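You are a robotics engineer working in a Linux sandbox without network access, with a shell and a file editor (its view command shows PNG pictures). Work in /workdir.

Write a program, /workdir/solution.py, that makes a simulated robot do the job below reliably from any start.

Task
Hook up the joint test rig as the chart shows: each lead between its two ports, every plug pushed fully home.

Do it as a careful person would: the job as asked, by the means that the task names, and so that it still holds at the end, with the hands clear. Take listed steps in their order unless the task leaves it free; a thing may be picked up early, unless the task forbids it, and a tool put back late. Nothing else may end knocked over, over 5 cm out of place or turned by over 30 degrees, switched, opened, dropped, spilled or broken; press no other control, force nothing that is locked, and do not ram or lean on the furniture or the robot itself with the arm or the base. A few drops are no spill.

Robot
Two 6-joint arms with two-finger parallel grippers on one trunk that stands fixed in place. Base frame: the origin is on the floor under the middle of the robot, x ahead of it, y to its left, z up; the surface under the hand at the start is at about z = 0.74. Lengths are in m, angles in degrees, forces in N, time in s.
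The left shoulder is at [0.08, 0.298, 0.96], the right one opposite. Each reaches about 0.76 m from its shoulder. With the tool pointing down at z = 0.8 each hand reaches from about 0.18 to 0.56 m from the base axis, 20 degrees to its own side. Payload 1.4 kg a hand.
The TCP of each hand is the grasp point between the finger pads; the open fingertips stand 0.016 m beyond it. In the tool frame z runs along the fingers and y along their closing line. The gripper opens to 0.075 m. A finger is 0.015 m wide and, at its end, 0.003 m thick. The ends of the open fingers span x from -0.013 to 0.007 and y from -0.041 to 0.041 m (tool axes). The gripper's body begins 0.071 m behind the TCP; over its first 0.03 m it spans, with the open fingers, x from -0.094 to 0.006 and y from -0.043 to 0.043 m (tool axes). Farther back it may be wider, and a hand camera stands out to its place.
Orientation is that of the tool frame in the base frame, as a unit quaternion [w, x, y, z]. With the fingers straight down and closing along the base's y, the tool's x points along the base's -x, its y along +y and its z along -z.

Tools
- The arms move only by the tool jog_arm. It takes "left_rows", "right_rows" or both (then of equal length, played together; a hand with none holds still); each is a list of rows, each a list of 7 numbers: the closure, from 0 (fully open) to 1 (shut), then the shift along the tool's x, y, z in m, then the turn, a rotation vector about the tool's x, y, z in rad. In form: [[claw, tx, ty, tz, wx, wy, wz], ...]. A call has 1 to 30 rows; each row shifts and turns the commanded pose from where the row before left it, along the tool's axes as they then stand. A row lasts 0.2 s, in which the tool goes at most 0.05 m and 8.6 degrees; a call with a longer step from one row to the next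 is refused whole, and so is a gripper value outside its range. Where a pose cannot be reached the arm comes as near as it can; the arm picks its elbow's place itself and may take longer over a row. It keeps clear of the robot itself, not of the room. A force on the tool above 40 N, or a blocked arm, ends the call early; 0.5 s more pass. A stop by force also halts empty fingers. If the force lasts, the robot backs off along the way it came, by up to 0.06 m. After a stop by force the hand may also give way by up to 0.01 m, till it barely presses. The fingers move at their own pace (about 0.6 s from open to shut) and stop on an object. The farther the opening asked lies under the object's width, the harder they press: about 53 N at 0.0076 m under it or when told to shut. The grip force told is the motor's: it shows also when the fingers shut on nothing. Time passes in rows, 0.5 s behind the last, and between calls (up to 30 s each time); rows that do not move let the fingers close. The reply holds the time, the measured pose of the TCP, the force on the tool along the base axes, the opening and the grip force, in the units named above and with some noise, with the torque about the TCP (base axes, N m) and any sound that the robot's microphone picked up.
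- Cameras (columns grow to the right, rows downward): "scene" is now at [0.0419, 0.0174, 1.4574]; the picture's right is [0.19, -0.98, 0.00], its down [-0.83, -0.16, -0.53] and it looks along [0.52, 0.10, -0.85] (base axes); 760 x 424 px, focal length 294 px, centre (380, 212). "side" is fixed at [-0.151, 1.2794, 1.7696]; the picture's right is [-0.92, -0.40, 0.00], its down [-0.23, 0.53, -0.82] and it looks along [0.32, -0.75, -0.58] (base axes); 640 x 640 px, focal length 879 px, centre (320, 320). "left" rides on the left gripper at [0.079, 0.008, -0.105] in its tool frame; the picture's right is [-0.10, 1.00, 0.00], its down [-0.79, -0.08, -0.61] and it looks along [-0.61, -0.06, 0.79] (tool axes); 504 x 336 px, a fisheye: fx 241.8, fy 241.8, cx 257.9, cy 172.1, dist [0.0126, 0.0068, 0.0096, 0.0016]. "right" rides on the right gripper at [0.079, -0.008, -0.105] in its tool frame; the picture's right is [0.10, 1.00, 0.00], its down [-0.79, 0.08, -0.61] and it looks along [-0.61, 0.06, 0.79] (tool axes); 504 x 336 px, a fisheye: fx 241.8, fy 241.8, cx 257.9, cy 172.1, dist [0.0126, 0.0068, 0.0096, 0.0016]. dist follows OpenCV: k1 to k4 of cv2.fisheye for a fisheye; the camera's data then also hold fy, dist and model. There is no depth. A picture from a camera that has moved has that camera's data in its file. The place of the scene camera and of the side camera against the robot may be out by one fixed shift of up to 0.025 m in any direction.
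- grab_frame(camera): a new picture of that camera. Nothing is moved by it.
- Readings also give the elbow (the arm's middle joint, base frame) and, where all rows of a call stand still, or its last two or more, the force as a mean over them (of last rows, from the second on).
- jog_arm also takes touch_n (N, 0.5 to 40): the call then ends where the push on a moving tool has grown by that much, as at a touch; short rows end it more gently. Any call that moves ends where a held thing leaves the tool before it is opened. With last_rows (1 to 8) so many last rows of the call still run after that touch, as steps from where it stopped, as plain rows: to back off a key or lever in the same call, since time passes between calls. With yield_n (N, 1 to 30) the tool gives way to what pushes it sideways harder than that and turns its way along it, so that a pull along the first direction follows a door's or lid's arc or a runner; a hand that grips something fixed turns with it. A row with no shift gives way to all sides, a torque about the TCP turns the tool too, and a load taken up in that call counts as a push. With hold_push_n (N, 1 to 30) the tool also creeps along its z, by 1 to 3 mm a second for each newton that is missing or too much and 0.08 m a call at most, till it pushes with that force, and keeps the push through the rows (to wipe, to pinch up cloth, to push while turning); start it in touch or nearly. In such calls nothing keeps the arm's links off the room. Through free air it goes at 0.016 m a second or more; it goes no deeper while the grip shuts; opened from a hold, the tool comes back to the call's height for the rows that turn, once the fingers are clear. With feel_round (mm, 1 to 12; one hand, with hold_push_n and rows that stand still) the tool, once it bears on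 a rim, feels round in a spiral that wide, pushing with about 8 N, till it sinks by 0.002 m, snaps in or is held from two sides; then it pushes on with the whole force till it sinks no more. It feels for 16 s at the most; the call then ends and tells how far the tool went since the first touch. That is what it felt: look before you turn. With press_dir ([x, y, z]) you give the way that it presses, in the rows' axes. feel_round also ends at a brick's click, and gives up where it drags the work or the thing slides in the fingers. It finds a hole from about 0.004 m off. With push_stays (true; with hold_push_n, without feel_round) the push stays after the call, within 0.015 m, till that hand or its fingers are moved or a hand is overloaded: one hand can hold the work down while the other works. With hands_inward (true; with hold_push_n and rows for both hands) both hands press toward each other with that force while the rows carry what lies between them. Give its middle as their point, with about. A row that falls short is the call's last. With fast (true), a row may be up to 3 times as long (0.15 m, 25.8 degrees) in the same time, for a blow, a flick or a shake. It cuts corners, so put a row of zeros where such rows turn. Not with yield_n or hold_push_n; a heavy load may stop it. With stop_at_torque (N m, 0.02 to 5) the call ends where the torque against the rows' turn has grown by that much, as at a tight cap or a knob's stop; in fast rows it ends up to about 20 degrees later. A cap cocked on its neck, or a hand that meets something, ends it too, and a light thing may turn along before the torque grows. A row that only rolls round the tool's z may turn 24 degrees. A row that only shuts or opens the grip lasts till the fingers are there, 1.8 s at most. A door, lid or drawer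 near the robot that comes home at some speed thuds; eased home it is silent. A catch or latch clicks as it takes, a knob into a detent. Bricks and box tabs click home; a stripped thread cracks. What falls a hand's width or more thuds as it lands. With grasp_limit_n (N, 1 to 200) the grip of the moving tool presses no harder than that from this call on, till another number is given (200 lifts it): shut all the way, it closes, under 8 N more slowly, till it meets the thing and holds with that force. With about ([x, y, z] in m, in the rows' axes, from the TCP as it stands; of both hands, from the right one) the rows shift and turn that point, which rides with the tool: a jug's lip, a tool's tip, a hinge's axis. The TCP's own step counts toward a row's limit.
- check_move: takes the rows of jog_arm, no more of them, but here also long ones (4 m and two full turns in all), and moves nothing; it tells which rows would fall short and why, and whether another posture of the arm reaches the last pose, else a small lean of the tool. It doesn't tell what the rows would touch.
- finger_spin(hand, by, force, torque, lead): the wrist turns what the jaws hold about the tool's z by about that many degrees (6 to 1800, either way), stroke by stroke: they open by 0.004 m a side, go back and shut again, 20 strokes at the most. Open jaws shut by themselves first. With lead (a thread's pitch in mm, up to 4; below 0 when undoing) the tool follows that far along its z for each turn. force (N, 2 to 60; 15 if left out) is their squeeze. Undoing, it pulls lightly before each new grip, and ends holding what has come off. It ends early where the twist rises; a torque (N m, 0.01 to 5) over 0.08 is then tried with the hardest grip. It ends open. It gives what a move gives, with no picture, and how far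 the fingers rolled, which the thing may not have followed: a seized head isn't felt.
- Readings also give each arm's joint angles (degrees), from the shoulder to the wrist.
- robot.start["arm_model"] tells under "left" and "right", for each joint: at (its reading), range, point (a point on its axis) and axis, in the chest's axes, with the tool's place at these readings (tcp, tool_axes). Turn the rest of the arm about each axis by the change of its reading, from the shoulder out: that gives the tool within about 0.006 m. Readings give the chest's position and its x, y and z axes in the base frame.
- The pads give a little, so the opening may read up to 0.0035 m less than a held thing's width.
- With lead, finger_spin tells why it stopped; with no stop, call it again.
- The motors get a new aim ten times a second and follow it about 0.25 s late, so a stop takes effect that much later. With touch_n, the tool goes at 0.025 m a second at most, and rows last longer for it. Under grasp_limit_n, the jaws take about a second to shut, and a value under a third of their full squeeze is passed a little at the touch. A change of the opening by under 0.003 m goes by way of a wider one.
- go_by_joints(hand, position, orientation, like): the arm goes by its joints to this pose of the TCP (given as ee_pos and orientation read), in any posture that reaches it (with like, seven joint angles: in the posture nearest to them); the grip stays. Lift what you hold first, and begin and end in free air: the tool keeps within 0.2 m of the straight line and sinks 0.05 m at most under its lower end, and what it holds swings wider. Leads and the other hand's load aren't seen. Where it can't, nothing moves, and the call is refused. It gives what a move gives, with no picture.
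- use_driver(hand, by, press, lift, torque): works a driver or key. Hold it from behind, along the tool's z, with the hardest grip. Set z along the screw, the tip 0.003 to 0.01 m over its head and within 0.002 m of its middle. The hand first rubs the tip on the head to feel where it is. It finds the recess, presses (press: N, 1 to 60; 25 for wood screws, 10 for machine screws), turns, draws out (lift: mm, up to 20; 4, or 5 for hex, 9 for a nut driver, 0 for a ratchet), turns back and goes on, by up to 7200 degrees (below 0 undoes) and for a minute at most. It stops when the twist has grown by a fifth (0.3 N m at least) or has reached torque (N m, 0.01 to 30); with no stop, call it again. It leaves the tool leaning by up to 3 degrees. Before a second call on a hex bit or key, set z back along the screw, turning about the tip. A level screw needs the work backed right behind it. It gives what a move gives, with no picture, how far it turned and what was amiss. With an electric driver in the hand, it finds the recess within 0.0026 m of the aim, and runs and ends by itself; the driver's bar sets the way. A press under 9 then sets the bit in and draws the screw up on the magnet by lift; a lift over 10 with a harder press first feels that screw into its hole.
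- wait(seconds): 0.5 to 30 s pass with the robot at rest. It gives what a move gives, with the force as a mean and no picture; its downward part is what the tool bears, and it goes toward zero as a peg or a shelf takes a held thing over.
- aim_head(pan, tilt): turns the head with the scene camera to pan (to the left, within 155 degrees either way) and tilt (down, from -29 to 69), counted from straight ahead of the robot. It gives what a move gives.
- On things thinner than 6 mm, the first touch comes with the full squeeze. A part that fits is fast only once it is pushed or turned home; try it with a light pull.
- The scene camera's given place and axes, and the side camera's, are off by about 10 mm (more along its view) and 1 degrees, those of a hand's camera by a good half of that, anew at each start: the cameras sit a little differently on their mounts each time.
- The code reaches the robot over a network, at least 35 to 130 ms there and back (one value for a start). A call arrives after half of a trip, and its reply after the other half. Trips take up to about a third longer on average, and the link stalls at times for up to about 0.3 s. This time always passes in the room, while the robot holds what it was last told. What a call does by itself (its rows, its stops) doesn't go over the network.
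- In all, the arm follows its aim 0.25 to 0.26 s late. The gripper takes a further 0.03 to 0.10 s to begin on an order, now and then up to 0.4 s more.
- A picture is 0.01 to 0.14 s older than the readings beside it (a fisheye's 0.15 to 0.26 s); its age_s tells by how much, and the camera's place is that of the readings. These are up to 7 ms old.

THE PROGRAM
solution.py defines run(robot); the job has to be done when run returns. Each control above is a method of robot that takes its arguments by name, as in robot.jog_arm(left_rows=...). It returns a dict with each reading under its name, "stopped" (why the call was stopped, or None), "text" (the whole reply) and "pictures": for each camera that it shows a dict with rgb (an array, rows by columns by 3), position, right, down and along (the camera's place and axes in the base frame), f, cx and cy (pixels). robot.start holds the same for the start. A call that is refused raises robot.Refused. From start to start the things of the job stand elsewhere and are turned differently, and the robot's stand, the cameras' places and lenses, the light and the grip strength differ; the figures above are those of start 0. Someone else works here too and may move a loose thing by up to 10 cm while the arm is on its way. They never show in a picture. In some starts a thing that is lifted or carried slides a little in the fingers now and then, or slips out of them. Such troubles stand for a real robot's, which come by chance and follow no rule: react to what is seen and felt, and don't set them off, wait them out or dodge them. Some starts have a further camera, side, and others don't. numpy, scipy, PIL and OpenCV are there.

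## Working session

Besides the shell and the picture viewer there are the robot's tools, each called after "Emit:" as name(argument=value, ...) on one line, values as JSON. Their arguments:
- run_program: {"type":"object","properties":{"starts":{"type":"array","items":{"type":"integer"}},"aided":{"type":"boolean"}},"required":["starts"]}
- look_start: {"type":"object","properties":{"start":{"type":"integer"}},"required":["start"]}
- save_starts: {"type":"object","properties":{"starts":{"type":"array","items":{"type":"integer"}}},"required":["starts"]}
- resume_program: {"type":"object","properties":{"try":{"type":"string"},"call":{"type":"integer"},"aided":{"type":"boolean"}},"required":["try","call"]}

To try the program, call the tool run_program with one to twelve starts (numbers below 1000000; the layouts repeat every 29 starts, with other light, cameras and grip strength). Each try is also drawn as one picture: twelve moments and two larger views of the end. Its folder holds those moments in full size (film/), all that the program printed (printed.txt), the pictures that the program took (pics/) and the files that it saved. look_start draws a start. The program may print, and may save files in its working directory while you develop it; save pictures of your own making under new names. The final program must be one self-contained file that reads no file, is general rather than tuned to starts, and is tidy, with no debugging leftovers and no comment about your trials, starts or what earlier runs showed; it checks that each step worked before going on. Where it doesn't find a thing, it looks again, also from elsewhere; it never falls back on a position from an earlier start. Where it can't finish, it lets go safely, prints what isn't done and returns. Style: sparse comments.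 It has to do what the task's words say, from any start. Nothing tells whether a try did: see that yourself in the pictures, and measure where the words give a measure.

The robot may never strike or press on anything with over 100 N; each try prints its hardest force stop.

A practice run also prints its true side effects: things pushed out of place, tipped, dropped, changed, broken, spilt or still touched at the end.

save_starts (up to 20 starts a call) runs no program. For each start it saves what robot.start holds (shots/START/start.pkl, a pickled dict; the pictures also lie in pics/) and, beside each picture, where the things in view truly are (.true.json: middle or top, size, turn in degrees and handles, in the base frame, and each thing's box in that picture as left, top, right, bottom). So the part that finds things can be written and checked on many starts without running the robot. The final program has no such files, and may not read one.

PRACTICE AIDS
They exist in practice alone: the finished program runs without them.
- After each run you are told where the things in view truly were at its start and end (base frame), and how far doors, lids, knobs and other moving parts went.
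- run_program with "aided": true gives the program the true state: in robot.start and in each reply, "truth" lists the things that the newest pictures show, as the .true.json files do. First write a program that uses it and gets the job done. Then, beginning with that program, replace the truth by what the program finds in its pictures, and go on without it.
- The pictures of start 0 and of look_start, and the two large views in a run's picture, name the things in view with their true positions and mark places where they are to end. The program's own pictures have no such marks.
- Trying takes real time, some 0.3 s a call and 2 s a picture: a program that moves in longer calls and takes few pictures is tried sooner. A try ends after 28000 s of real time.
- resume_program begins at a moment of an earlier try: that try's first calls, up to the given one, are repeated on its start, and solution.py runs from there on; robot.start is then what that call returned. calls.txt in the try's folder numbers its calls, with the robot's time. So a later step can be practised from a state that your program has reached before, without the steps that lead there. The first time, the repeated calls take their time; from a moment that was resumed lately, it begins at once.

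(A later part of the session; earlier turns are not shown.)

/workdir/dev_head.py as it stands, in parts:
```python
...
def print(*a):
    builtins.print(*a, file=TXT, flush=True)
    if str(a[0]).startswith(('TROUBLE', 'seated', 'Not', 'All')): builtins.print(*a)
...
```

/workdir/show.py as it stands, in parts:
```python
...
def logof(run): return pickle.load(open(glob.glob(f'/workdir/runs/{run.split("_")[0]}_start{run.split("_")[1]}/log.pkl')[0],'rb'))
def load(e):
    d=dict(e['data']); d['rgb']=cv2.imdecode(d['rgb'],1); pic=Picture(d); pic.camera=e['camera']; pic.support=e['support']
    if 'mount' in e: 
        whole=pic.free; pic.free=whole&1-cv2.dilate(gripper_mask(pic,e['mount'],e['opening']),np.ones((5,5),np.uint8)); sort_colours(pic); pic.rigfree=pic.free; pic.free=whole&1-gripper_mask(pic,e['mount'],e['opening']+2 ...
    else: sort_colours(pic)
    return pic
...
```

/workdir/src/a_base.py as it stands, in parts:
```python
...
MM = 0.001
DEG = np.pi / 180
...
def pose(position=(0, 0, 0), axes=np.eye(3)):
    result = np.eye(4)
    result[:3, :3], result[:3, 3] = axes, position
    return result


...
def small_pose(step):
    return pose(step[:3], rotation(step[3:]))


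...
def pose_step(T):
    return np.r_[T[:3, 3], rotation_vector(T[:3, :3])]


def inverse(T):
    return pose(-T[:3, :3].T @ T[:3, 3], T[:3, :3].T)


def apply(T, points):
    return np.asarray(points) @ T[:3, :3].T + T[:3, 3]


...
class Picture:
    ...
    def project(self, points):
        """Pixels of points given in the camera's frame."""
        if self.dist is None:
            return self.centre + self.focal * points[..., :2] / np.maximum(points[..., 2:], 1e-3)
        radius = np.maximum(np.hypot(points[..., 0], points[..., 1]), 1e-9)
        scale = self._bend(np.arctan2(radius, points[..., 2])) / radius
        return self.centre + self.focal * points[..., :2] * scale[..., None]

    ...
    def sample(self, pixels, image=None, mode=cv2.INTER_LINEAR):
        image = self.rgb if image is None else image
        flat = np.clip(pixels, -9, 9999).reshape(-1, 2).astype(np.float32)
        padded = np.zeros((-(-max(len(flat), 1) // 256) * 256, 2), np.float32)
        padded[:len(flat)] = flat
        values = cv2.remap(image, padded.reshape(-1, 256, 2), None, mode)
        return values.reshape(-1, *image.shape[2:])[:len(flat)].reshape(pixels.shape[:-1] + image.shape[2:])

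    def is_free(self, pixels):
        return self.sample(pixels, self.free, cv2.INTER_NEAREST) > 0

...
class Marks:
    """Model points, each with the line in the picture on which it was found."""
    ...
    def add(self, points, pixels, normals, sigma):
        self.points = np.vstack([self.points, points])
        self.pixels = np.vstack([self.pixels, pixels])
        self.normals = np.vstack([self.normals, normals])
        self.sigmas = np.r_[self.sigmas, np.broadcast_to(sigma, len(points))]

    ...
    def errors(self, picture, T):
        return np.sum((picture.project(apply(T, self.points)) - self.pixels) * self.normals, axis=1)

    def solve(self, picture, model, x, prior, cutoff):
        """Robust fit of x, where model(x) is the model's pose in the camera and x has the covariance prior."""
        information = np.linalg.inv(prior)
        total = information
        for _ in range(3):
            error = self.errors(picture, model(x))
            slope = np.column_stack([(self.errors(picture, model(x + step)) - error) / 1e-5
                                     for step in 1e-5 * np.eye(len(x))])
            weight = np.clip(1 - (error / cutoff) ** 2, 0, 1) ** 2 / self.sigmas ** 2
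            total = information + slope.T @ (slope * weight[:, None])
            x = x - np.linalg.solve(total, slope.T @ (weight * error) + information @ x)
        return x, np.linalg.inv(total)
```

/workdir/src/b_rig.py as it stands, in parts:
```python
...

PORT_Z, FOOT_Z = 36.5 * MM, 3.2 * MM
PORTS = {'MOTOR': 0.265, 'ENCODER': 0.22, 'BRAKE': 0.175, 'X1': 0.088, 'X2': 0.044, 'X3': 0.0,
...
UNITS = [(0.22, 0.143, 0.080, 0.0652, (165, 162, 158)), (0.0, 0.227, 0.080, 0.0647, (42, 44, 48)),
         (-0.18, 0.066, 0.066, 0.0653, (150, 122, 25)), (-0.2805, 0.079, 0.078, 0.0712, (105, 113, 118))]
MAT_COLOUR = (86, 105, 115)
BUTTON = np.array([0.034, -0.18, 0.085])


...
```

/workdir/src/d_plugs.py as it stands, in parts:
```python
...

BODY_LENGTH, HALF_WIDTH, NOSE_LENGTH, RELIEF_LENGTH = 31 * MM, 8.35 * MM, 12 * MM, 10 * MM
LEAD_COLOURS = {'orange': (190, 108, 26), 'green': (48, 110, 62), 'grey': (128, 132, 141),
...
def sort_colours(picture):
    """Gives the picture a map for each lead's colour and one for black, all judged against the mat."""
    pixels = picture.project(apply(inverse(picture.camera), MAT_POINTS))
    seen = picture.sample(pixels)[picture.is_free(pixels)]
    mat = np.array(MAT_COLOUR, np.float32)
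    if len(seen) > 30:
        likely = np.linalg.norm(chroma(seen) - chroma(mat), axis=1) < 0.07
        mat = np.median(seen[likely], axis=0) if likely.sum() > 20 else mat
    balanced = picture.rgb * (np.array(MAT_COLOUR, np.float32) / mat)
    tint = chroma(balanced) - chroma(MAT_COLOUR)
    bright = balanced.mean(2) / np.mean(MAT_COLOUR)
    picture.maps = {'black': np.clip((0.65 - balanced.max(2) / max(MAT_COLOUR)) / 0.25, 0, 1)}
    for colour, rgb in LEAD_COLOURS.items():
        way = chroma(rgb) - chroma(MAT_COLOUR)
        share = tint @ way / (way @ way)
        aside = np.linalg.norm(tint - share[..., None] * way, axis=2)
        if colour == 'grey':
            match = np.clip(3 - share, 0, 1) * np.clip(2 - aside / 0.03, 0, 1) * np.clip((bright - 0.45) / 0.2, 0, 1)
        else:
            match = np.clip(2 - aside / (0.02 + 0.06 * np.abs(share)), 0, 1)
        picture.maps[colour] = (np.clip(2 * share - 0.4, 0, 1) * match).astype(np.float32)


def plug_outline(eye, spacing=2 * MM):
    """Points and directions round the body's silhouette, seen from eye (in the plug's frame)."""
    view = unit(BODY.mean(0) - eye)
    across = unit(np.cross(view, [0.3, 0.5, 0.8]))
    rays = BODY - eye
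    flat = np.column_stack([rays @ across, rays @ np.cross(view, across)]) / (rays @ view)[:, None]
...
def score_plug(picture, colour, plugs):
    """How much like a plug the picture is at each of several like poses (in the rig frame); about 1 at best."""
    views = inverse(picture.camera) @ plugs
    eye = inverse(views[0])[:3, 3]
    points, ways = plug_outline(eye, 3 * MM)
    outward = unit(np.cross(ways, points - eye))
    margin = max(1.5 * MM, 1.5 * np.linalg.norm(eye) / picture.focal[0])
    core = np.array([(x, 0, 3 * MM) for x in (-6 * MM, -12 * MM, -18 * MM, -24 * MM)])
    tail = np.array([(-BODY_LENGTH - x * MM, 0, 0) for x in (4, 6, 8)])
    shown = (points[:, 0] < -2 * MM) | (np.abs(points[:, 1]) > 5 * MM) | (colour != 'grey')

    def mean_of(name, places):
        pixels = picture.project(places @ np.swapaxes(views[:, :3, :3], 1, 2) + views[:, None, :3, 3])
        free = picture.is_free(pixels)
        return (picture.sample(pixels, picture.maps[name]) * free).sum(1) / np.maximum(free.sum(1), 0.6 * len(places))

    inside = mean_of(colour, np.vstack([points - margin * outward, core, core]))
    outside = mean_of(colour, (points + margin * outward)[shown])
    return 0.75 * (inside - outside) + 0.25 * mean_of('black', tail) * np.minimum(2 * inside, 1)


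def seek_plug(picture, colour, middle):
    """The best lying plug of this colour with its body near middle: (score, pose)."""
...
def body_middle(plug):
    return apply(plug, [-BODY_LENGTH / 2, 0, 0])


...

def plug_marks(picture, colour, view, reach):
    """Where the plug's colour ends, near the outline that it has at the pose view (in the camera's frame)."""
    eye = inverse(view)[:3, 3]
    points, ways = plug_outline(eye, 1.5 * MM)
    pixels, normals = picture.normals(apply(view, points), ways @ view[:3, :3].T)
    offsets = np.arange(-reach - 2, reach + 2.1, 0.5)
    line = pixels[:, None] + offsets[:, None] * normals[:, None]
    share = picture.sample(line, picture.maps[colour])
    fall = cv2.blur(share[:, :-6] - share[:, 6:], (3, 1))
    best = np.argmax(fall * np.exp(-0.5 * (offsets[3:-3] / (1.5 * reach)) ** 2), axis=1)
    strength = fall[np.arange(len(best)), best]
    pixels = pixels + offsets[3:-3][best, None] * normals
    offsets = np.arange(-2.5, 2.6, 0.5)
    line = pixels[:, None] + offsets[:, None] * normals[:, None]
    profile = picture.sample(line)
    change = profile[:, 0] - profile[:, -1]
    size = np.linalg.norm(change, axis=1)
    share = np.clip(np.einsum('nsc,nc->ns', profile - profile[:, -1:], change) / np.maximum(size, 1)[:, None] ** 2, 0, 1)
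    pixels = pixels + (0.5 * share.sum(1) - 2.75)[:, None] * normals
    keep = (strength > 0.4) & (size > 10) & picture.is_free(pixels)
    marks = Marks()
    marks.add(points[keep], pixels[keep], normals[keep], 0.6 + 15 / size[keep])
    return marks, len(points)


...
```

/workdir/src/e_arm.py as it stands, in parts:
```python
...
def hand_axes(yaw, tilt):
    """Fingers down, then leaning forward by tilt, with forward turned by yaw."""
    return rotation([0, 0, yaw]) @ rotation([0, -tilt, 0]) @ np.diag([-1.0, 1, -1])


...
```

```bash
cd /workdir && cp -r src src_v1 && python - <<'EOF'
import re
def sub(f,a,b,n=1):
    s=open(f).read(); assert s.count(a)>=1,(f,a); open(f,'w').write(s.replace(a,b) if n==0 else s.replace(a,b,n))
B='src/b_rig.py'
sub(B,"36.5 * MM, 3.2 * MM","35 * MM, 1.7 * MM")
sub(B,"0.0652","0.0637"); sub(B,"0.0647","0.0632"); sub(B,"0.0653","0.0638"); sub(B,"0.0712","0.0697")
sub(B,"BUTTON = np.array([0.034, -0.18, 0.085])\n","""BUTTON = np.array([0.034, -0.18, 0.084])

# What the hands keep clear of, as boxes (lowest corner, highest corner): units, motor, fins, button, chart.
BULK = [((0, y - width / 2, 0), (depth, y + width / 2, height)) for y, width, depth, height, _ in UNITS] + [
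    ((0.008, 0.17, 0), (0.075, 0.275, 0.125)), ((0.025, -0.11, 0), (0.08, 0.11, 0.082)),
    ((0.005, -0.21, 0), (0.06, -0.15, 0.098)), ((0.11, -0.5, 0), (0.3, 0.5, 0.3))]
""")
A='src/a_base.py'
s=open(A).read(); i=s.index("    def solve(self, picture, model")
open(A,'w').write(s[:i]+'''    def solve(self, picture, model, x, prior, cutoff, swell=0.0):
        """Robust fit of x, where model(x) is the model's pose in the camera and x has the covariance prior.

        All marks may share one offset along their normals, of about swell pixels."""
        information = np.linalg.inv(prior)
        total = information
        for _ in range(3):
            error = self.errors(picture, model(x))
            slope = np.column_stack([(self.errors(picture, model(x + step)) - error) / 1e-5
                                     for step in 1e-5 * np.eye(len(x))])
            weight = np.clip(1 - (error / cutoff) ** 2, 0, 1) ** 2 / self.sigmas ** 2
            weighted = slope.T * weight - np.outer(slope.T @ weight, weight) * swell ** 2 / (1 + swell ** 2 * weight.sum())
            total = information + weighted @ slope
            x = x - np.linalg.solve(total, weighted @ error + information @ x)
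        return x, np.linalg.inv(total)
''')
D='src/d_plugs.py'
sub(D,"BODY_LENGTH, HALF_WIDTH, NOSE_LENGTH, RELIEF_LENGTH = 31 * MM, 8.35 * MM, 12 * MM, 10 * MM","BODY_LENGTH, HALF_WIDTH, NOSE_LENGTH, RELIEF_RADIUS = 31 * MM, 8.35 * MM, 12 * MM, 3.9 * MM")
sub(D,"""        picture.maps[colour] = (np.clip(2 * share - 0.4, 0, 1) * match).astype(np.float32)
""","""        picture.maps[colour] = (np.clip(2 * share - 0.4, 0, 1) * match).astype(np.float32)
    if picture.dist is None:
        for low, high in BULK[:-1]:
            corners = picture.project(apply(inverse(picture.camera), list(itertools.product(*zip(low, high)))))
            for name in picture.maps:
                if name == 'black' or low[0] > 0:
                    cv2.fillConvexPoly(picture.maps[name], cv2.convexHull(np.round(corners).astype(np.int32)), 0)
""")
sub(D,"""    return 0.75 * (inside - outside) + 0.25 * mean_of('black', tail) * np.minimum(2 * inside, 1)""",
"""    behind = 0.2 * mean_of('black', tail) + 0.1 * mean_of(colour, tail - (10 * MM, 0, 1.5 * MM))
    return 0.75 * (inside - outside) + behind * np.minimum(2 * inside, 1)""")
s=open(D).read(); i=s.index("def plug_marks(")
open(D,'w').write(s[:i]+'''def relief_outline(eye):
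    """The arc where the black strain relief stands out against the body's rear face; none from the front."""
    if eye[0] > -BODY_LENGTH - 0.25 * np.linalg.norm(eye):
        return np.zeros((0, 3)), np.zeros((0, 3))
    angles = np.arctan2(eye[2], eye[1]) + np.linspace(-65, 65, 9) * DEG
    ring = np.column_stack([0 * angles, np.cos(angles), np.sin(angles)])
    return RELIEF_RADIUS * ring - (BODY_LENGTH, 0, 0), np.cross([1, 0, 0], ring)


def add_border(marks, picture, name, view, outline, reach):
    """Marks where the colour map of this name falls off, near an outline at the pose view (in the camera's frame)."""
    points, ways = outline
    if not len(points):
        return
    pixels, normals = picture.normals(apply(view, points), ways @ view[:3, :3].T)
    offsets = np.arange(-reach - 2, reach + 2.1, 0.5)
    share = picture.sample(pixels[:, None] + offsets[:, None] * normals[:, None], picture.maps[name])
    fall = cv2.blur(share[:, :-6] - share[:, 6:], (3, 1))
    best = np.argmax(fall * np.exp(-0.5 * (offsets[3:-3] / (1.5 * reach)) ** 2), axis=1)
    strength = fall[np.arange(len(best)), best]
    pixels = pixels + offsets[3:-3][best, None] * normals
    profile = picture.sample(pixels[:, None] + np.arange(-2.5, 2.6, 0.5)[:, None] * normals[:, None])
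    change = profile[:, 0] - profile[:, -1]
    size = np.linalg.norm(change, axis=1)
    share = np.einsum('nsc,nc->ns', profile - profile[:, -1:], change) / np.maximum(size, 1)[:, None] ** 2
    pixels = pixels + (0.5 * np.clip(share, 0, 1).sum(1) - 2.75)[:, None] * normals
    keep = (strength > 0.4) & (size > 10) & picture.is_free(pixels)
    marks.add(points[keep], pixels[keep], normals[keep], 0.6 + 15 / size[keep])


def fit_plug(picture, colour, view, prior, reaches=(4, 2.5, 1.5)):
    """Refines a plug's pose in the camera's frame; prior is the covariance of its shift and turn about its middle.

    Gives the pose, its covariance, and the shares of the body's and of the relief's outline that were met."""
    middle = pose((-BODY_LENGTH / 2, 0, 0))

    def model(step):
        return view @ middle @ small_pose(step) @ inverse(middle)

    x = np.zeros(6)
    for reach in reaches:
        marks, eye = Marks(), inverse(model(x))[:3, 3]
        body, relief = plug_outline(eye, 1.5 * MM), relief_outline(eye)
        add_border(marks, picture, colour, model(x), body, reach)
        count = len(marks.points)
        add_border(marks, picture, 'black', model(x), relief, reach)
        x, covariance = marks.solve(picture, model, x, prior, 1.2 * reach, swell=0.3)
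    met = np.abs(marks.errors(picture, model(x))) < 1
    return model(x), covariance, met[:count].sum() / len(body[0]), met[count:].sum() / 9
''')
EOF
cat > t17.py <<'EOF'
from show import *
SH=pose((0,0,-.0015))
for run in ('012_0','012_5','014_5','014_6'):
    L=logof(run); held=None; n=0
    for k,e in enumerate(L):
        if e['tag'] in('survey',): continue
        e['camera']=SH@e['camera']
        if e['tag']=='sight':
            pic=load(e)
            if held is not None or k==1 or L[k-1]['tag']=='survey': 
                held=None; cov=np.diag([5*MM,5*MM,1.3*MM,4*DEG,5*DEG,10*DEG])**2; sc,plug=seek_plug(pic,e['colour'],body_middle(pic.camera@e['view']))
            else: cov=cov+np.diag([.6*MM]*3+[.7*DEG]*3)**2
            view,cov,sh,rs=fit_plug(pic,e['colour'],inverse(pic.camera)@plug,cov); plug=pic.camera@view; n=0
            print(run,k,e['colour'],f'{sc:.2f} {sh:.2f} {rs:.2f}',body_middle(plug)/MM,Rotation.from_matrix(plug[:3,:3]).as_euler('xyz')/DEG,np.sqrt(np.diag(cov))[:3]/MM)
            last=e['mount']@view
        else:
            n+=1
            if n>7: continue
            pic=load(e)
            G=pose((-22 * MM, 0, 10 * MM), hand_axes(0, 35 * DEG))
            if held is None:
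                held=inverse(G)@small_pose(pose_step(G@last)*[1,0,1,0,1,0]); pr=[1*MM,.6*MM,1.5*MM,DEG,4*DEG,DEG]
            else: pr=[.7*MM,.3*MM,.7*MM,.5*DEG,2*DEG,.5*DEG]
            view,_,sh,rs=fit_plug(pic,e['colour'],inverse(e['mount'])@held,np.diag(pr)**2); held=e['mount']@view
            P=pic.camera@view
            print('      ',k,e['tag'],f'{sh:.2f} {rs:.2f}','held',pose_step(G@held)/[MM,MM,MM,DEG,DEG,DEG],'nose',apply(G@held,[.012,0,0])/MM,'x',round(P[0,3]/MM,1),'z',round(apply(P,[.012,0,0])[2]/MM,1))
EOF
python t17.py | cut -c1-150
```

```text
012_0 1 orange 0.96 0.92 1.00 [-167.42   69.72    7.72] [-1.05  0.46  9.36] [1.19 0.23 1.06]
012_0 2 orange 0.96 0.91 1.00 [-167.41   69.87    8.41] [-0.6   0.62  9.48] [1.11 0.11 0.67]
012_0 3 orange 0.96 0.77 1.00 [-166.86   69.93    8.12] [-0.21  0.36  9.65] [1.09 0.11 0.46]
       4 shut 0.53 1.00 held [-2.    0.15 -0.03 -0.25  0.09  0.29] nose [10.    0.21 -0.05] x -151.5 z 7.8
       5 front 0.45 1.00 held [-1.97  0.    0.12 -0.16 -0.2   0.19] nose [10.03  0.04  0.16] x -48.7 z 37.9
       6 ready 0.40 1.00 held [-1.98 -0.05 -0.09 -0.08  0.2   0.06] nose [10.02 -0.04 -0.13] x -23.2 z 34.1
       7 touch 0.53 1.00 held [-1.94  0.   -0.13 -0.04  0.24  0.05] nose [10.06  0.01 -0.18] x -12.1 z 38.4
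       8 ready 0.42 1.00 held [-1.9  -0.07 -0.11 -0.06  0.22  0.  ] nose [10.1  -0.07 -0.15] x -21.9 z 35.8
       9 touch 0.47 1.00 held [-1.87 -0.13  0.01  0.01 -0.05 -0.2 ] nose [10.13 -0.18  0.02] x -12.2 z 38.2
       10 ready 0.45 1.00 held [-1.87 -0.15 -0.22  0.03  0.39 -0.19] nose [10.13 -0.19 -0.3 ] x -23.3 z 36.3
012_0 15 yellow 0.93 0.92 1.00 [ -56.06 -250.49    8.8 ] [ -1.07   0.85 -31.45] [1.27 0.14 1.08]
012_0 16 yellow 0.93 0.89 1.00 [ -56.49 -250.06    9.06] [ -0.86   0.74 -31.62] [1.2  0.11 0.73]
012_0 17 yellow 0.93 0.91 1.00 [ -56.46 -250.04    8.82] [ -0.95   0.96 -31.68] [1.15 0.11 0.52]
012_0 18 yellow 0.93 0.91 1.00 [ -56.53 -249.85    8.73] [ -0.64   0.68 -31.54] [1.07 0.1  0.51]
012_0 19 yellow 0.93 0.83 1.00 [ -56.47 -250.02    8.84] [ -0.79   0.97 -31.74] [1.09 0.12 0.46]
       20 shut 0.56 1.00 held [-0.26 -0.3  -1.12 -0.13  0.96 -0.44] nose [11.74 -0.39 -1.33] x -42.8 z 8.3
       21 front 0.60 1.00 held [-0.2  -0.38 -0.45 -0.02 -0.26 -0.59] nose [11.8  -0.5  -0.39] x -46.8 z 41.6
       22 ready 0.62 1.00 held [-0.3  -0.41 -0.54  0.15 -0.04 -0.74] nose [11.7  -0.56 -0.53] x -23.4 z 34.9
       23 touch 0.58 1.00 held [-0.45 -0.48 -0.45  0.27 -0.41 -0.86] nose [11.55 -0.66 -0.36] x -11.5 z 42.3
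       24 ready 0.62 1.00 held [-0.61 -0.5  -0.47  0.37 -0.26 -0.92] nose [11.39 -0.7  -0.42] x -21.4 z 38.4
       25 touch 0.58 1.00 held [-0.72 -0.53 -0.39  0.47 -0.29 -1.  ] nose [11.28 -0.74 -0.33] x -11.8 z 41.8
       26 ready 0.60 1.00 held [-0.74 -0.46 -0.36  0.54 -0.04 -0.88] nose [11.26 -0.65 -0.35] x -23.3 z 35.2
012_0 33 yellow 0.80 0.86 1.00 [-100.38 -325.78    7.93] [  1.8    3.37 -59.84] [1.4  0.17 1.11]
012_0 34 yellow 0.80 0.09 0.00 [ -99.35 -326.62    5.58] [  1.42   3.19 -59.75] [1.4  0.51 0.77]
012_0 35 yellow 0.80 0.10 0.00 [ -99.22 -326.28    6.03] [  1.55   3.01 -59.64] [1.48 0.65 0.6 ]
       36 shut 0.38 0.67 held [ 9.73  0.38 -2.15  0.07 -2.21 -0.09] nose [21.72  0.36 -1.69] x -88.9 z 7.4
       37 front 0.17 0.78 held [ 9.63  0.51 -1.37  0.07 -3.64 -0.48] nose [21.6   0.41 -0.61] x -28.1 z 35.2
       38 ready 0.17 0.89 held [ 9.51  0.48 -1.27  0.05 -3.59 -0.86] nose [21.48  0.3  -0.52] x -8.3 z 30.7
       39 touch 0.11 1.00 held [ 9.44  0.48 -0.77  0.01 -4.31 -1.03] nose [21.41  0.26  0.13] x 0.5 z 36.1
       40 ready 0.15 1.00 held [ 9.39  0.46 -0.28 -0.01 -5.12 -1.11] nose [21.34  0.22  0.8 ] x -7.5 z 35.9
       41 touch 0.13 1.00 held [ 9.37  0.35 -0.07 -0.06 -5.45 -1.21] nose [21.31  0.09  1.07] x 0.5 z 37.3
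       42 ready 0.19 1.00 held [ 9.28  0.32 -0.98 -0.05 -3.64 -1.24] nose [21.25  0.06 -0.21] x -8.5 z 31.3
012_0 49 yellow 0.71 0.63 1.00 [ -26.75 -172.97    8.6 ] [-0.41 -1.57 -3.48] [1.3  0.2  1.18]
012_0 50 yellow 0.71 0.54 1.00 [ -27.02 -172.99    8.7 ] [-0.56 -0.97 -3.69] [1.24 0.18 0.91]
012_0 51 yellow 0.71 0.46 1.00 [ -27.37 -172.87    8.82] [-0.59 -1.06 -3.77] [1.2  0.18 0.69]
012_0 52 yellow 0.71 0.20 0.00 [ -27.73 -172.77    9.59] [-0.14 -2.1  -3.72] [0.53 0.59 0.29]
012_0 53 yellow 0.71 0.07 0.00 [ -28.64 -171.75    9.02] [-0.12 -2.19 -3.94] [0.64 0.57 0.54]
       54 shut 0.46 1.00 held [ 0.23 -0.48  3.12  0.25 -0.05 -0.63] nose [12.23 -0.61  3.13] x -21.4 z 10.2
       55 front 0.35 1.00 held [ 0.3  -0.21  3.58  0.27 -1.07 -0.13] nose [12.3  -0.24  3.8 ] x -51.0 z 37.8
       56 ready 0.29 1.00 held [ 0.17  0.    3.02  0.37 -0.2   0.26] nose [12.17  0.06  3.07] x -22.3 z 35.5
       57 touch 0.25 1.00 held [ 0.33  0.03  3.25  0.41 -0.41  0.43] nose [12.33  0.12  3.34] x -15.4 z 37.7
       58 ready 0.37 1.00 held [0.19 0.13 2.67 0.47 0.46 0.64] nose [12.19  0.26  2.58] x -22.0 z 34.9
       59 touch 0.23 1.00 held [0.35 0.05 3.   0.38 0.02 0.46] nose [12.35  0.14  3.  ] x -14.9 z 37.3
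       60 ready 0.29 1.00 held [0.23 0.08 2.58 0.29 0.59 0.47] nose [12.23  0.18  2.45] x -22.8 z 35.1
012_0 67 yellow 0.96 0.93 1.00 [-44.75 -39.05   8.32] [-0.33 -0.35 15.97] [1.22 0.13 1.1 ]
012_0 68 yellow 0.96 0.91 1.00 [-44.85 -39.14   8.68] [-0.59 -0.51 15.96] [1.16 0.1  0.73]
012_0 69 yellow 0.96 0.91 1.00 [-44.89 -39.14   8.95] [-0.43 -0.15 15.96] [1.13 0.09 0.52]
012_0 70 yellow 0.96 0.91 1.00 [-44.8  -39.05   8.95] [-0.07 -0.17 16.  ] [1.09 0.09 0.5 ]
012_0 71 yellow 0.96 0.93 1.00 [-44.77 -38.79   8.98] [ 0.15 -0.13 15.85] [1.05 0.08 0.5 ]
       72 shut 0.78 1.00 held [-3.23 -0.23 -7.17  1.14  1.14 -1.14] nose [ 8.77 -0.46 -7.41] x -28.7 z 9.4
       73 front 0.79 1.00 held [-3.3  -0.35 -7.21  1.33  1.3  -1.39] nose [ 8.7  -0.63 -7.49] x -46.1 z 39.6
       74 ready 0.77 1.00 held [-3.44 -0.43 -7.28  1.52  1.31 -1.6 ] nose [ 8.55 -0.76 -7.56] x -19.6 z 38.1
       75 touch 0.77 1.00 held [-3.56 -0.5  -7.3   1.71  1.33 -1.74] nose [ 8.43 -0.86 -7.58] x -11.6 z 38.6
       76 ready 0.81 1.00 held [-3.56 -0.48 -7.13  1.86  1.31 -1.7 ] nose [ 8.43 -0.83 -7.41] x -22.1 z 33.7
       77 touch 0.76 1.00 held [-3.7  -0.51 -7.18  2.    1.21 -1.72] nose [ 8.29 -0.86 -7.44] x -11.8 z 39.7
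       78 ready 0.81 1.00 held [-3.73 -0.47 -7.09  2.17  1.34 -1.62] nose [ 8.27 -0.8  -7.38] x -21.0 z 33.4
012_0 85 grey 0.98 0.77 1.00 [-166.62  288.78    8.1 ] [ 0.98  0.91 12.02] [1.33 0.18 1.14]
012_0 86 grey 0.98 0.84 1.00 [-166.79  288.88    8.44] [ 0.11 -0.2  11.94] [1.21 0.12 0.7 ]
012_0 87 grey 0.98 0.83 1.00 [-166.83  289.24    8.46] [-0.35 -0.06 12.03] [1.17 0.13 0.53]
012_0 88 grey 0.98 0.81 1.00 [-166.59  288.6     8.49] [-0.24  0.12 11.94] [1.11 0.12 0.5 ]
012_0 89 grey 0.98 0.81 1.00 [-166.76  289.21    8.37] [-0.23  0.06 11.91] [1.08 0.13 0.48]
       90 shut 0.55 1.00 held [-2.85  0.13 -2.1   0.07 -0.26  0.25] nose [ 9.15  0.18 -2.04] x -151.9 z 9.3
       91 front 0.24 0.00 held [-2.66  0.29 -1.92  0.1  -0.63 -0.08] nose [ 9.34  0.27 -1.79] x -47.0 z 37.9
       92 ready 0.07 0.00 held [-2.64  0.42 -1.99  0.07 -1.04 -0.22] nose [ 9.35  0.38 -1.77] x -17.4 z 38.7
       93 touch 0.13 0.00 held [-2.59  0.37 -2.06  0.04 -1.18 -0.16] nose [ 9.41  0.34 -1.81] x -8.7 z 39.5
       94 ready 0.15 0.00 held [-2.55  0.46 -2.29  0.04 -1.09 -0.09] nose [ 9.45  0.44 -2.06] x -20.4 z 35.5
012_5 2 blue 0.91 0.92 1.00 [-107.66   29.67    8.11] [ 2.2   0.37 15.54] [1.3  0.14 1.12]
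012_5 3 blue 0.91 0.91 1.00 [-107.57   29.85    7.87] [ 1.87  0.5  15.45] [1.26 0.12 0.71]
012_5 4 blue 0.91 0.88 1.00 [-107.51   29.75    7.7 ] [ 1.41  0.25 15.51] [1.22 0.14 0.47]
012_5 5 blue 0.91 0.82 1.00 [-107.44   29.58    7.68] [ 1.03  0.07 15.55] [1.22 0.16 0.45]
       6 shut 0.58 1.00 held [ 0.59  0.09  1.78 -0.04  0.07  0.29] nose [12.59  0.15  1.77] x -92.4 z 7.7
       7 front 0.44 1.00 held [ 0.63  0.18  1.94 -0.12 -0.16  0.42] nose [12.63  0.27  1.97] x -46.1 z 37.9
       8 ready 0.42 1.00 held [ 0.55  0.26  1.94 -0.18 -0.24  0.55] nose [12.55  0.38  1.99] x -21.2 z 32.8
       9 touch 0.52 1.00 held [ 0.46  0.22  2.03 -0.27 -0.61  0.52] nose [12.46  0.33  2.16] x -11.0 z 36.4
       10 in 0.58 1.00 held [ 0.4   0.18  2.07 -0.36 -0.64  0.47] nose [12.39  0.28  2.2 ] x -6.7 z 35.5
       11 pull 0.60 1.00 held [ 0.33  0.17  2.02 -0.43 -0.48  0.45] nose [12.33  0.26  2.12] x -3.1 z 36.3
012_5 14 yellow 0.87 0.93 1.00 [ -67.81 -302.1     8.37] [ 0.54 -0.33 -4.5 ] [1.37 0.14 1.11]
012_5 15 yellow 0.87 0.91 1.00 [ -67.65 -302.02    8.52] [ 0.74 -0.81 -4.36] [1.3  0.13 0.75]
012_5 16 yellow 0.87 0.92 1.00 [ -67.44 -301.65    8.46] [ 0.25 -0.32 -4.08] [1.24 0.12 0.52]
012_5 17 yellow 0.87 0.92 1.00 [ -67.3  -301.64    8.32] [ 0.16 -0.22 -4.1 ] [1.21 0.12 0.49]
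       18 shut 0.65 1.00 held [-3.2  -0.14 -0.76 -0.4  -0.12  0.08] nose [ 8.8  -0.13 -0.74] x -51.5 z 8.5
       19 front 0.47 1.00 held [-3.14 -0.05  0.31 -0.41 -2.28  0.08] nose [ 8.85 -0.03  0.79] x -49.2 z 37.9
       20 ready 0.23 1.00 held [-3.37 -0.   -0.48 -0.47 -1.11  0.17] nose [ 8.63  0.03 -0.25] x -22.1 z 36.1
       21 touch 0.13 1.00 held [-3.26  0.01 -0.24 -0.51 -1.24  0.23] nose [8.74 0.05 0.02] x -12.5 z 38.1
       22 ready 0.15 1.00 held [-3.56  0.14 -1.15 -0.54  0.14  0.33] nose [ 8.44  0.2  -1.18] x -22.2 z 35.9
       23 touch 0.15 1.00 held [-3.45  0.09 -0.73 -0.56 -0.3   0.39] nose [ 8.55  0.17 -0.66] x -12.7 z 37.6
       24 in 0.15 1.00 held [-3.42  0.13 -0.44 -0.59 -0.8   0.46] nose [ 8.58  0.23 -0.27] x -8.5 z 35.7
012_5 27 blue 0.74 0.91 1.00 [-65.28 -39.56   8.31] [ 2.8   6.31 43.31] [1.44 0.21 1.13]
012_5 28 blue 0.74 0.81 1.00 [-65.4  -40.08   9.05] [ 1.61  6.61 43.57] [1.24 0.13 0.53]
012_5 29 blue 0.74 0.69 1.00 [-65.32 -40.43   9.32] [ 0.94  6.9  43.61] [1.24 0.15 0.34]
012_5 31 green 0.87 0.88 0.89 [-145.14 -173.      8.23] [  4.45   2.81 -27.06] [1.47 0.3  1.13]
012_5 32 green 0.87 0.78 0.89 [-144.2  -172.8     7.42] [  2.39   3.11 -27.47] [1.26 0.13 0.62]
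012_5 33 green 0.87 0.57 0.89 [-144.45 -172.63    7.3 ] [  2.29   2.69 -27.69] [1.26 0.19 0.45]
012_5 34 green 0.87 0.63 0.44 [-144.38 -172.22    7.47] [  1.43   2.44 -27.31] [1.25 0.17 0.47]
       35 shut 0.32 0.00 held [-1.71  0.07 -2.66  0.52  3.7   0.51] nose [10.27  0.18 -3.43] x -128.8 z 5.4
       36 front 0.33 0.00 held [-1.62  0.05 -2.33  0.59  3.32  0.41] nose [10.36  0.14 -3.02] x -45.4 z 36.7
       37 ready 0.26 0.00 held [-1.49  0.03 -2.17  0.63  3.66  0.39] nose [10.49  0.11 -2.94] x -19.7 z 32.8
       38 touch 0.32 0.11 held [-1.37  0.   -2.19  0.67  4.39  0.39] nose [10.59  0.09 -3.11] x -11.5 z 38.2
       39 ready 0.26 0.22 held [-1.32  0.01 -2.39  0.73  5.59  0.44] nose [10.62  0.11 -3.55] x -19.0 z 33.0
       40 touch 0.52 1.00 held [-0.9   0.09 -2.64  0.73 14.27  0.45] nose [10.73  0.21 -5.6 ] x -11.0 z 38.0
       41 ready 0.50 1.00 held [-0.92  0.15 -2.85  0.8  14.86  0.41] nose [10.68  0.25 -5.93] x -17.4 z 32.8
014_5 1 yellow 0.83 0.92 1.00 [ -66.29 -301.82    8.16] [-0.17 -0.07 -4.02] [1.43 0.13 1.11]
014_5 2 yellow 0.83 0.93 1.00 [ -66.15 -301.64    8.45] [-0.19 -0.36 -4.24] [1.33 0.12 0.72]
014_5 3 yellow 0.83 0.90 1.00 [ -66.12 -301.28    8.33] [-0.23 -0.04 -4.09] [1.26 0.13 0.49]
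       4 shut 0.60 1.00 held [-1.92 -0.01  1.44 -0.17  0.1   0.26] nose [10.08  0.04  1.42] x -50.3 z 8.2
       5 ready 0.31 1.00 held [-1.95  0.1   1.53 -0.2  -0.13  0.37] nose [10.05  0.18  1.56] x -36.3 z 37.2
       6 in 0.15 1.00 held [-1.88  0.15  1.88 -0.26 -0.77  0.44] nose [10.12  0.24  2.04] x -8.1 z 35.7
       7 in 0.13 1.00 held [-1.85  0.17  2.06 -0.3  -1.14  0.48] nose [10.15  0.27  2.3 ] x -6.5 z 36.0
       8 in 0.13 1.00 held [-1.81  0.17  2.36 -0.33 -1.71  0.45] nose [10.19  0.27  2.72] x -11.7 z 34.5
       9 in 0.15 1.00 held [-1.78  0.19  2.49 -0.36 -1.93  0.46] nose [10.21  0.28  2.89] x -11.8 z 36.1
       10 ready 0.40 1.00 held [-1.88  0.18  1.99 -0.37 -1.07  0.49] nose [10.12  0.28  2.22] x -33.8 z 34.1
014_6 1 green 0.93 0.92 1.00 [-57.88  -7.21   8.23] [-1.34  0.86 -2.22] [1.35 0.16 1.11]
014_6 2 green 0.93 0.91 1.00 [-57.88  -7.22   8.6 ] [-0.78 -0.05 -2.33] [1.27 0.12 0.71]
014_6 3 green 0.93 0.91 1.00 [-57.76  -7.1    8.46] [-0.02  0.17 -2.1 ] [1.23 0.11 0.52]
014_6 4 green 0.93 0.81 1.00 [-57.7   -7.43   8.36] [-0.56  0.5  -2.35] [1.21 0.13 0.48]
       5 shut 0.54 1.00 held [-1.02 -0.77  0.12  0.42  0.7  -0.86] nose [10.98 -0.95 -0.03] x -41.9 z 7.8
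       6 ready 0.37 1.00 held [-1.03 -0.86 -0.09  0.48  1.14 -1.06] nose [10.97 -1.08 -0.33] x -35.8 z 38.8
       7 in 0.45 1.00 held [-1.19 -0.94 -0.72  0.58  2.21 -1.32] nose [10.8  -1.21 -1.18] x -7.4 z 33.0
       8 in 0.38 1.00 held [-1.22 -1.   -0.21  0.71  1.21 -1.54] nose [10.77 -1.32 -0.46] x -8.4 z 33.7
       9 in 0.44 1.00 held [-1.28 -1.08  0.02  0.82  0.82 -1.74] nose [10.71 -1.44 -0.15] x -10.3 z 36.5
       10 in 0.42 1.00 held [-1.36 -1.12  0.05  0.96  0.8  -1.92] nose [10.63 -1.52 -0.12] x -10.4 z 36.4
       11 ready 0.48 1.00 held [-1.29 -1.16  0.13  1.02  0.85 -2.03] nose [10.7  -1.58 -0.05] x -36.8 z 31.8
```

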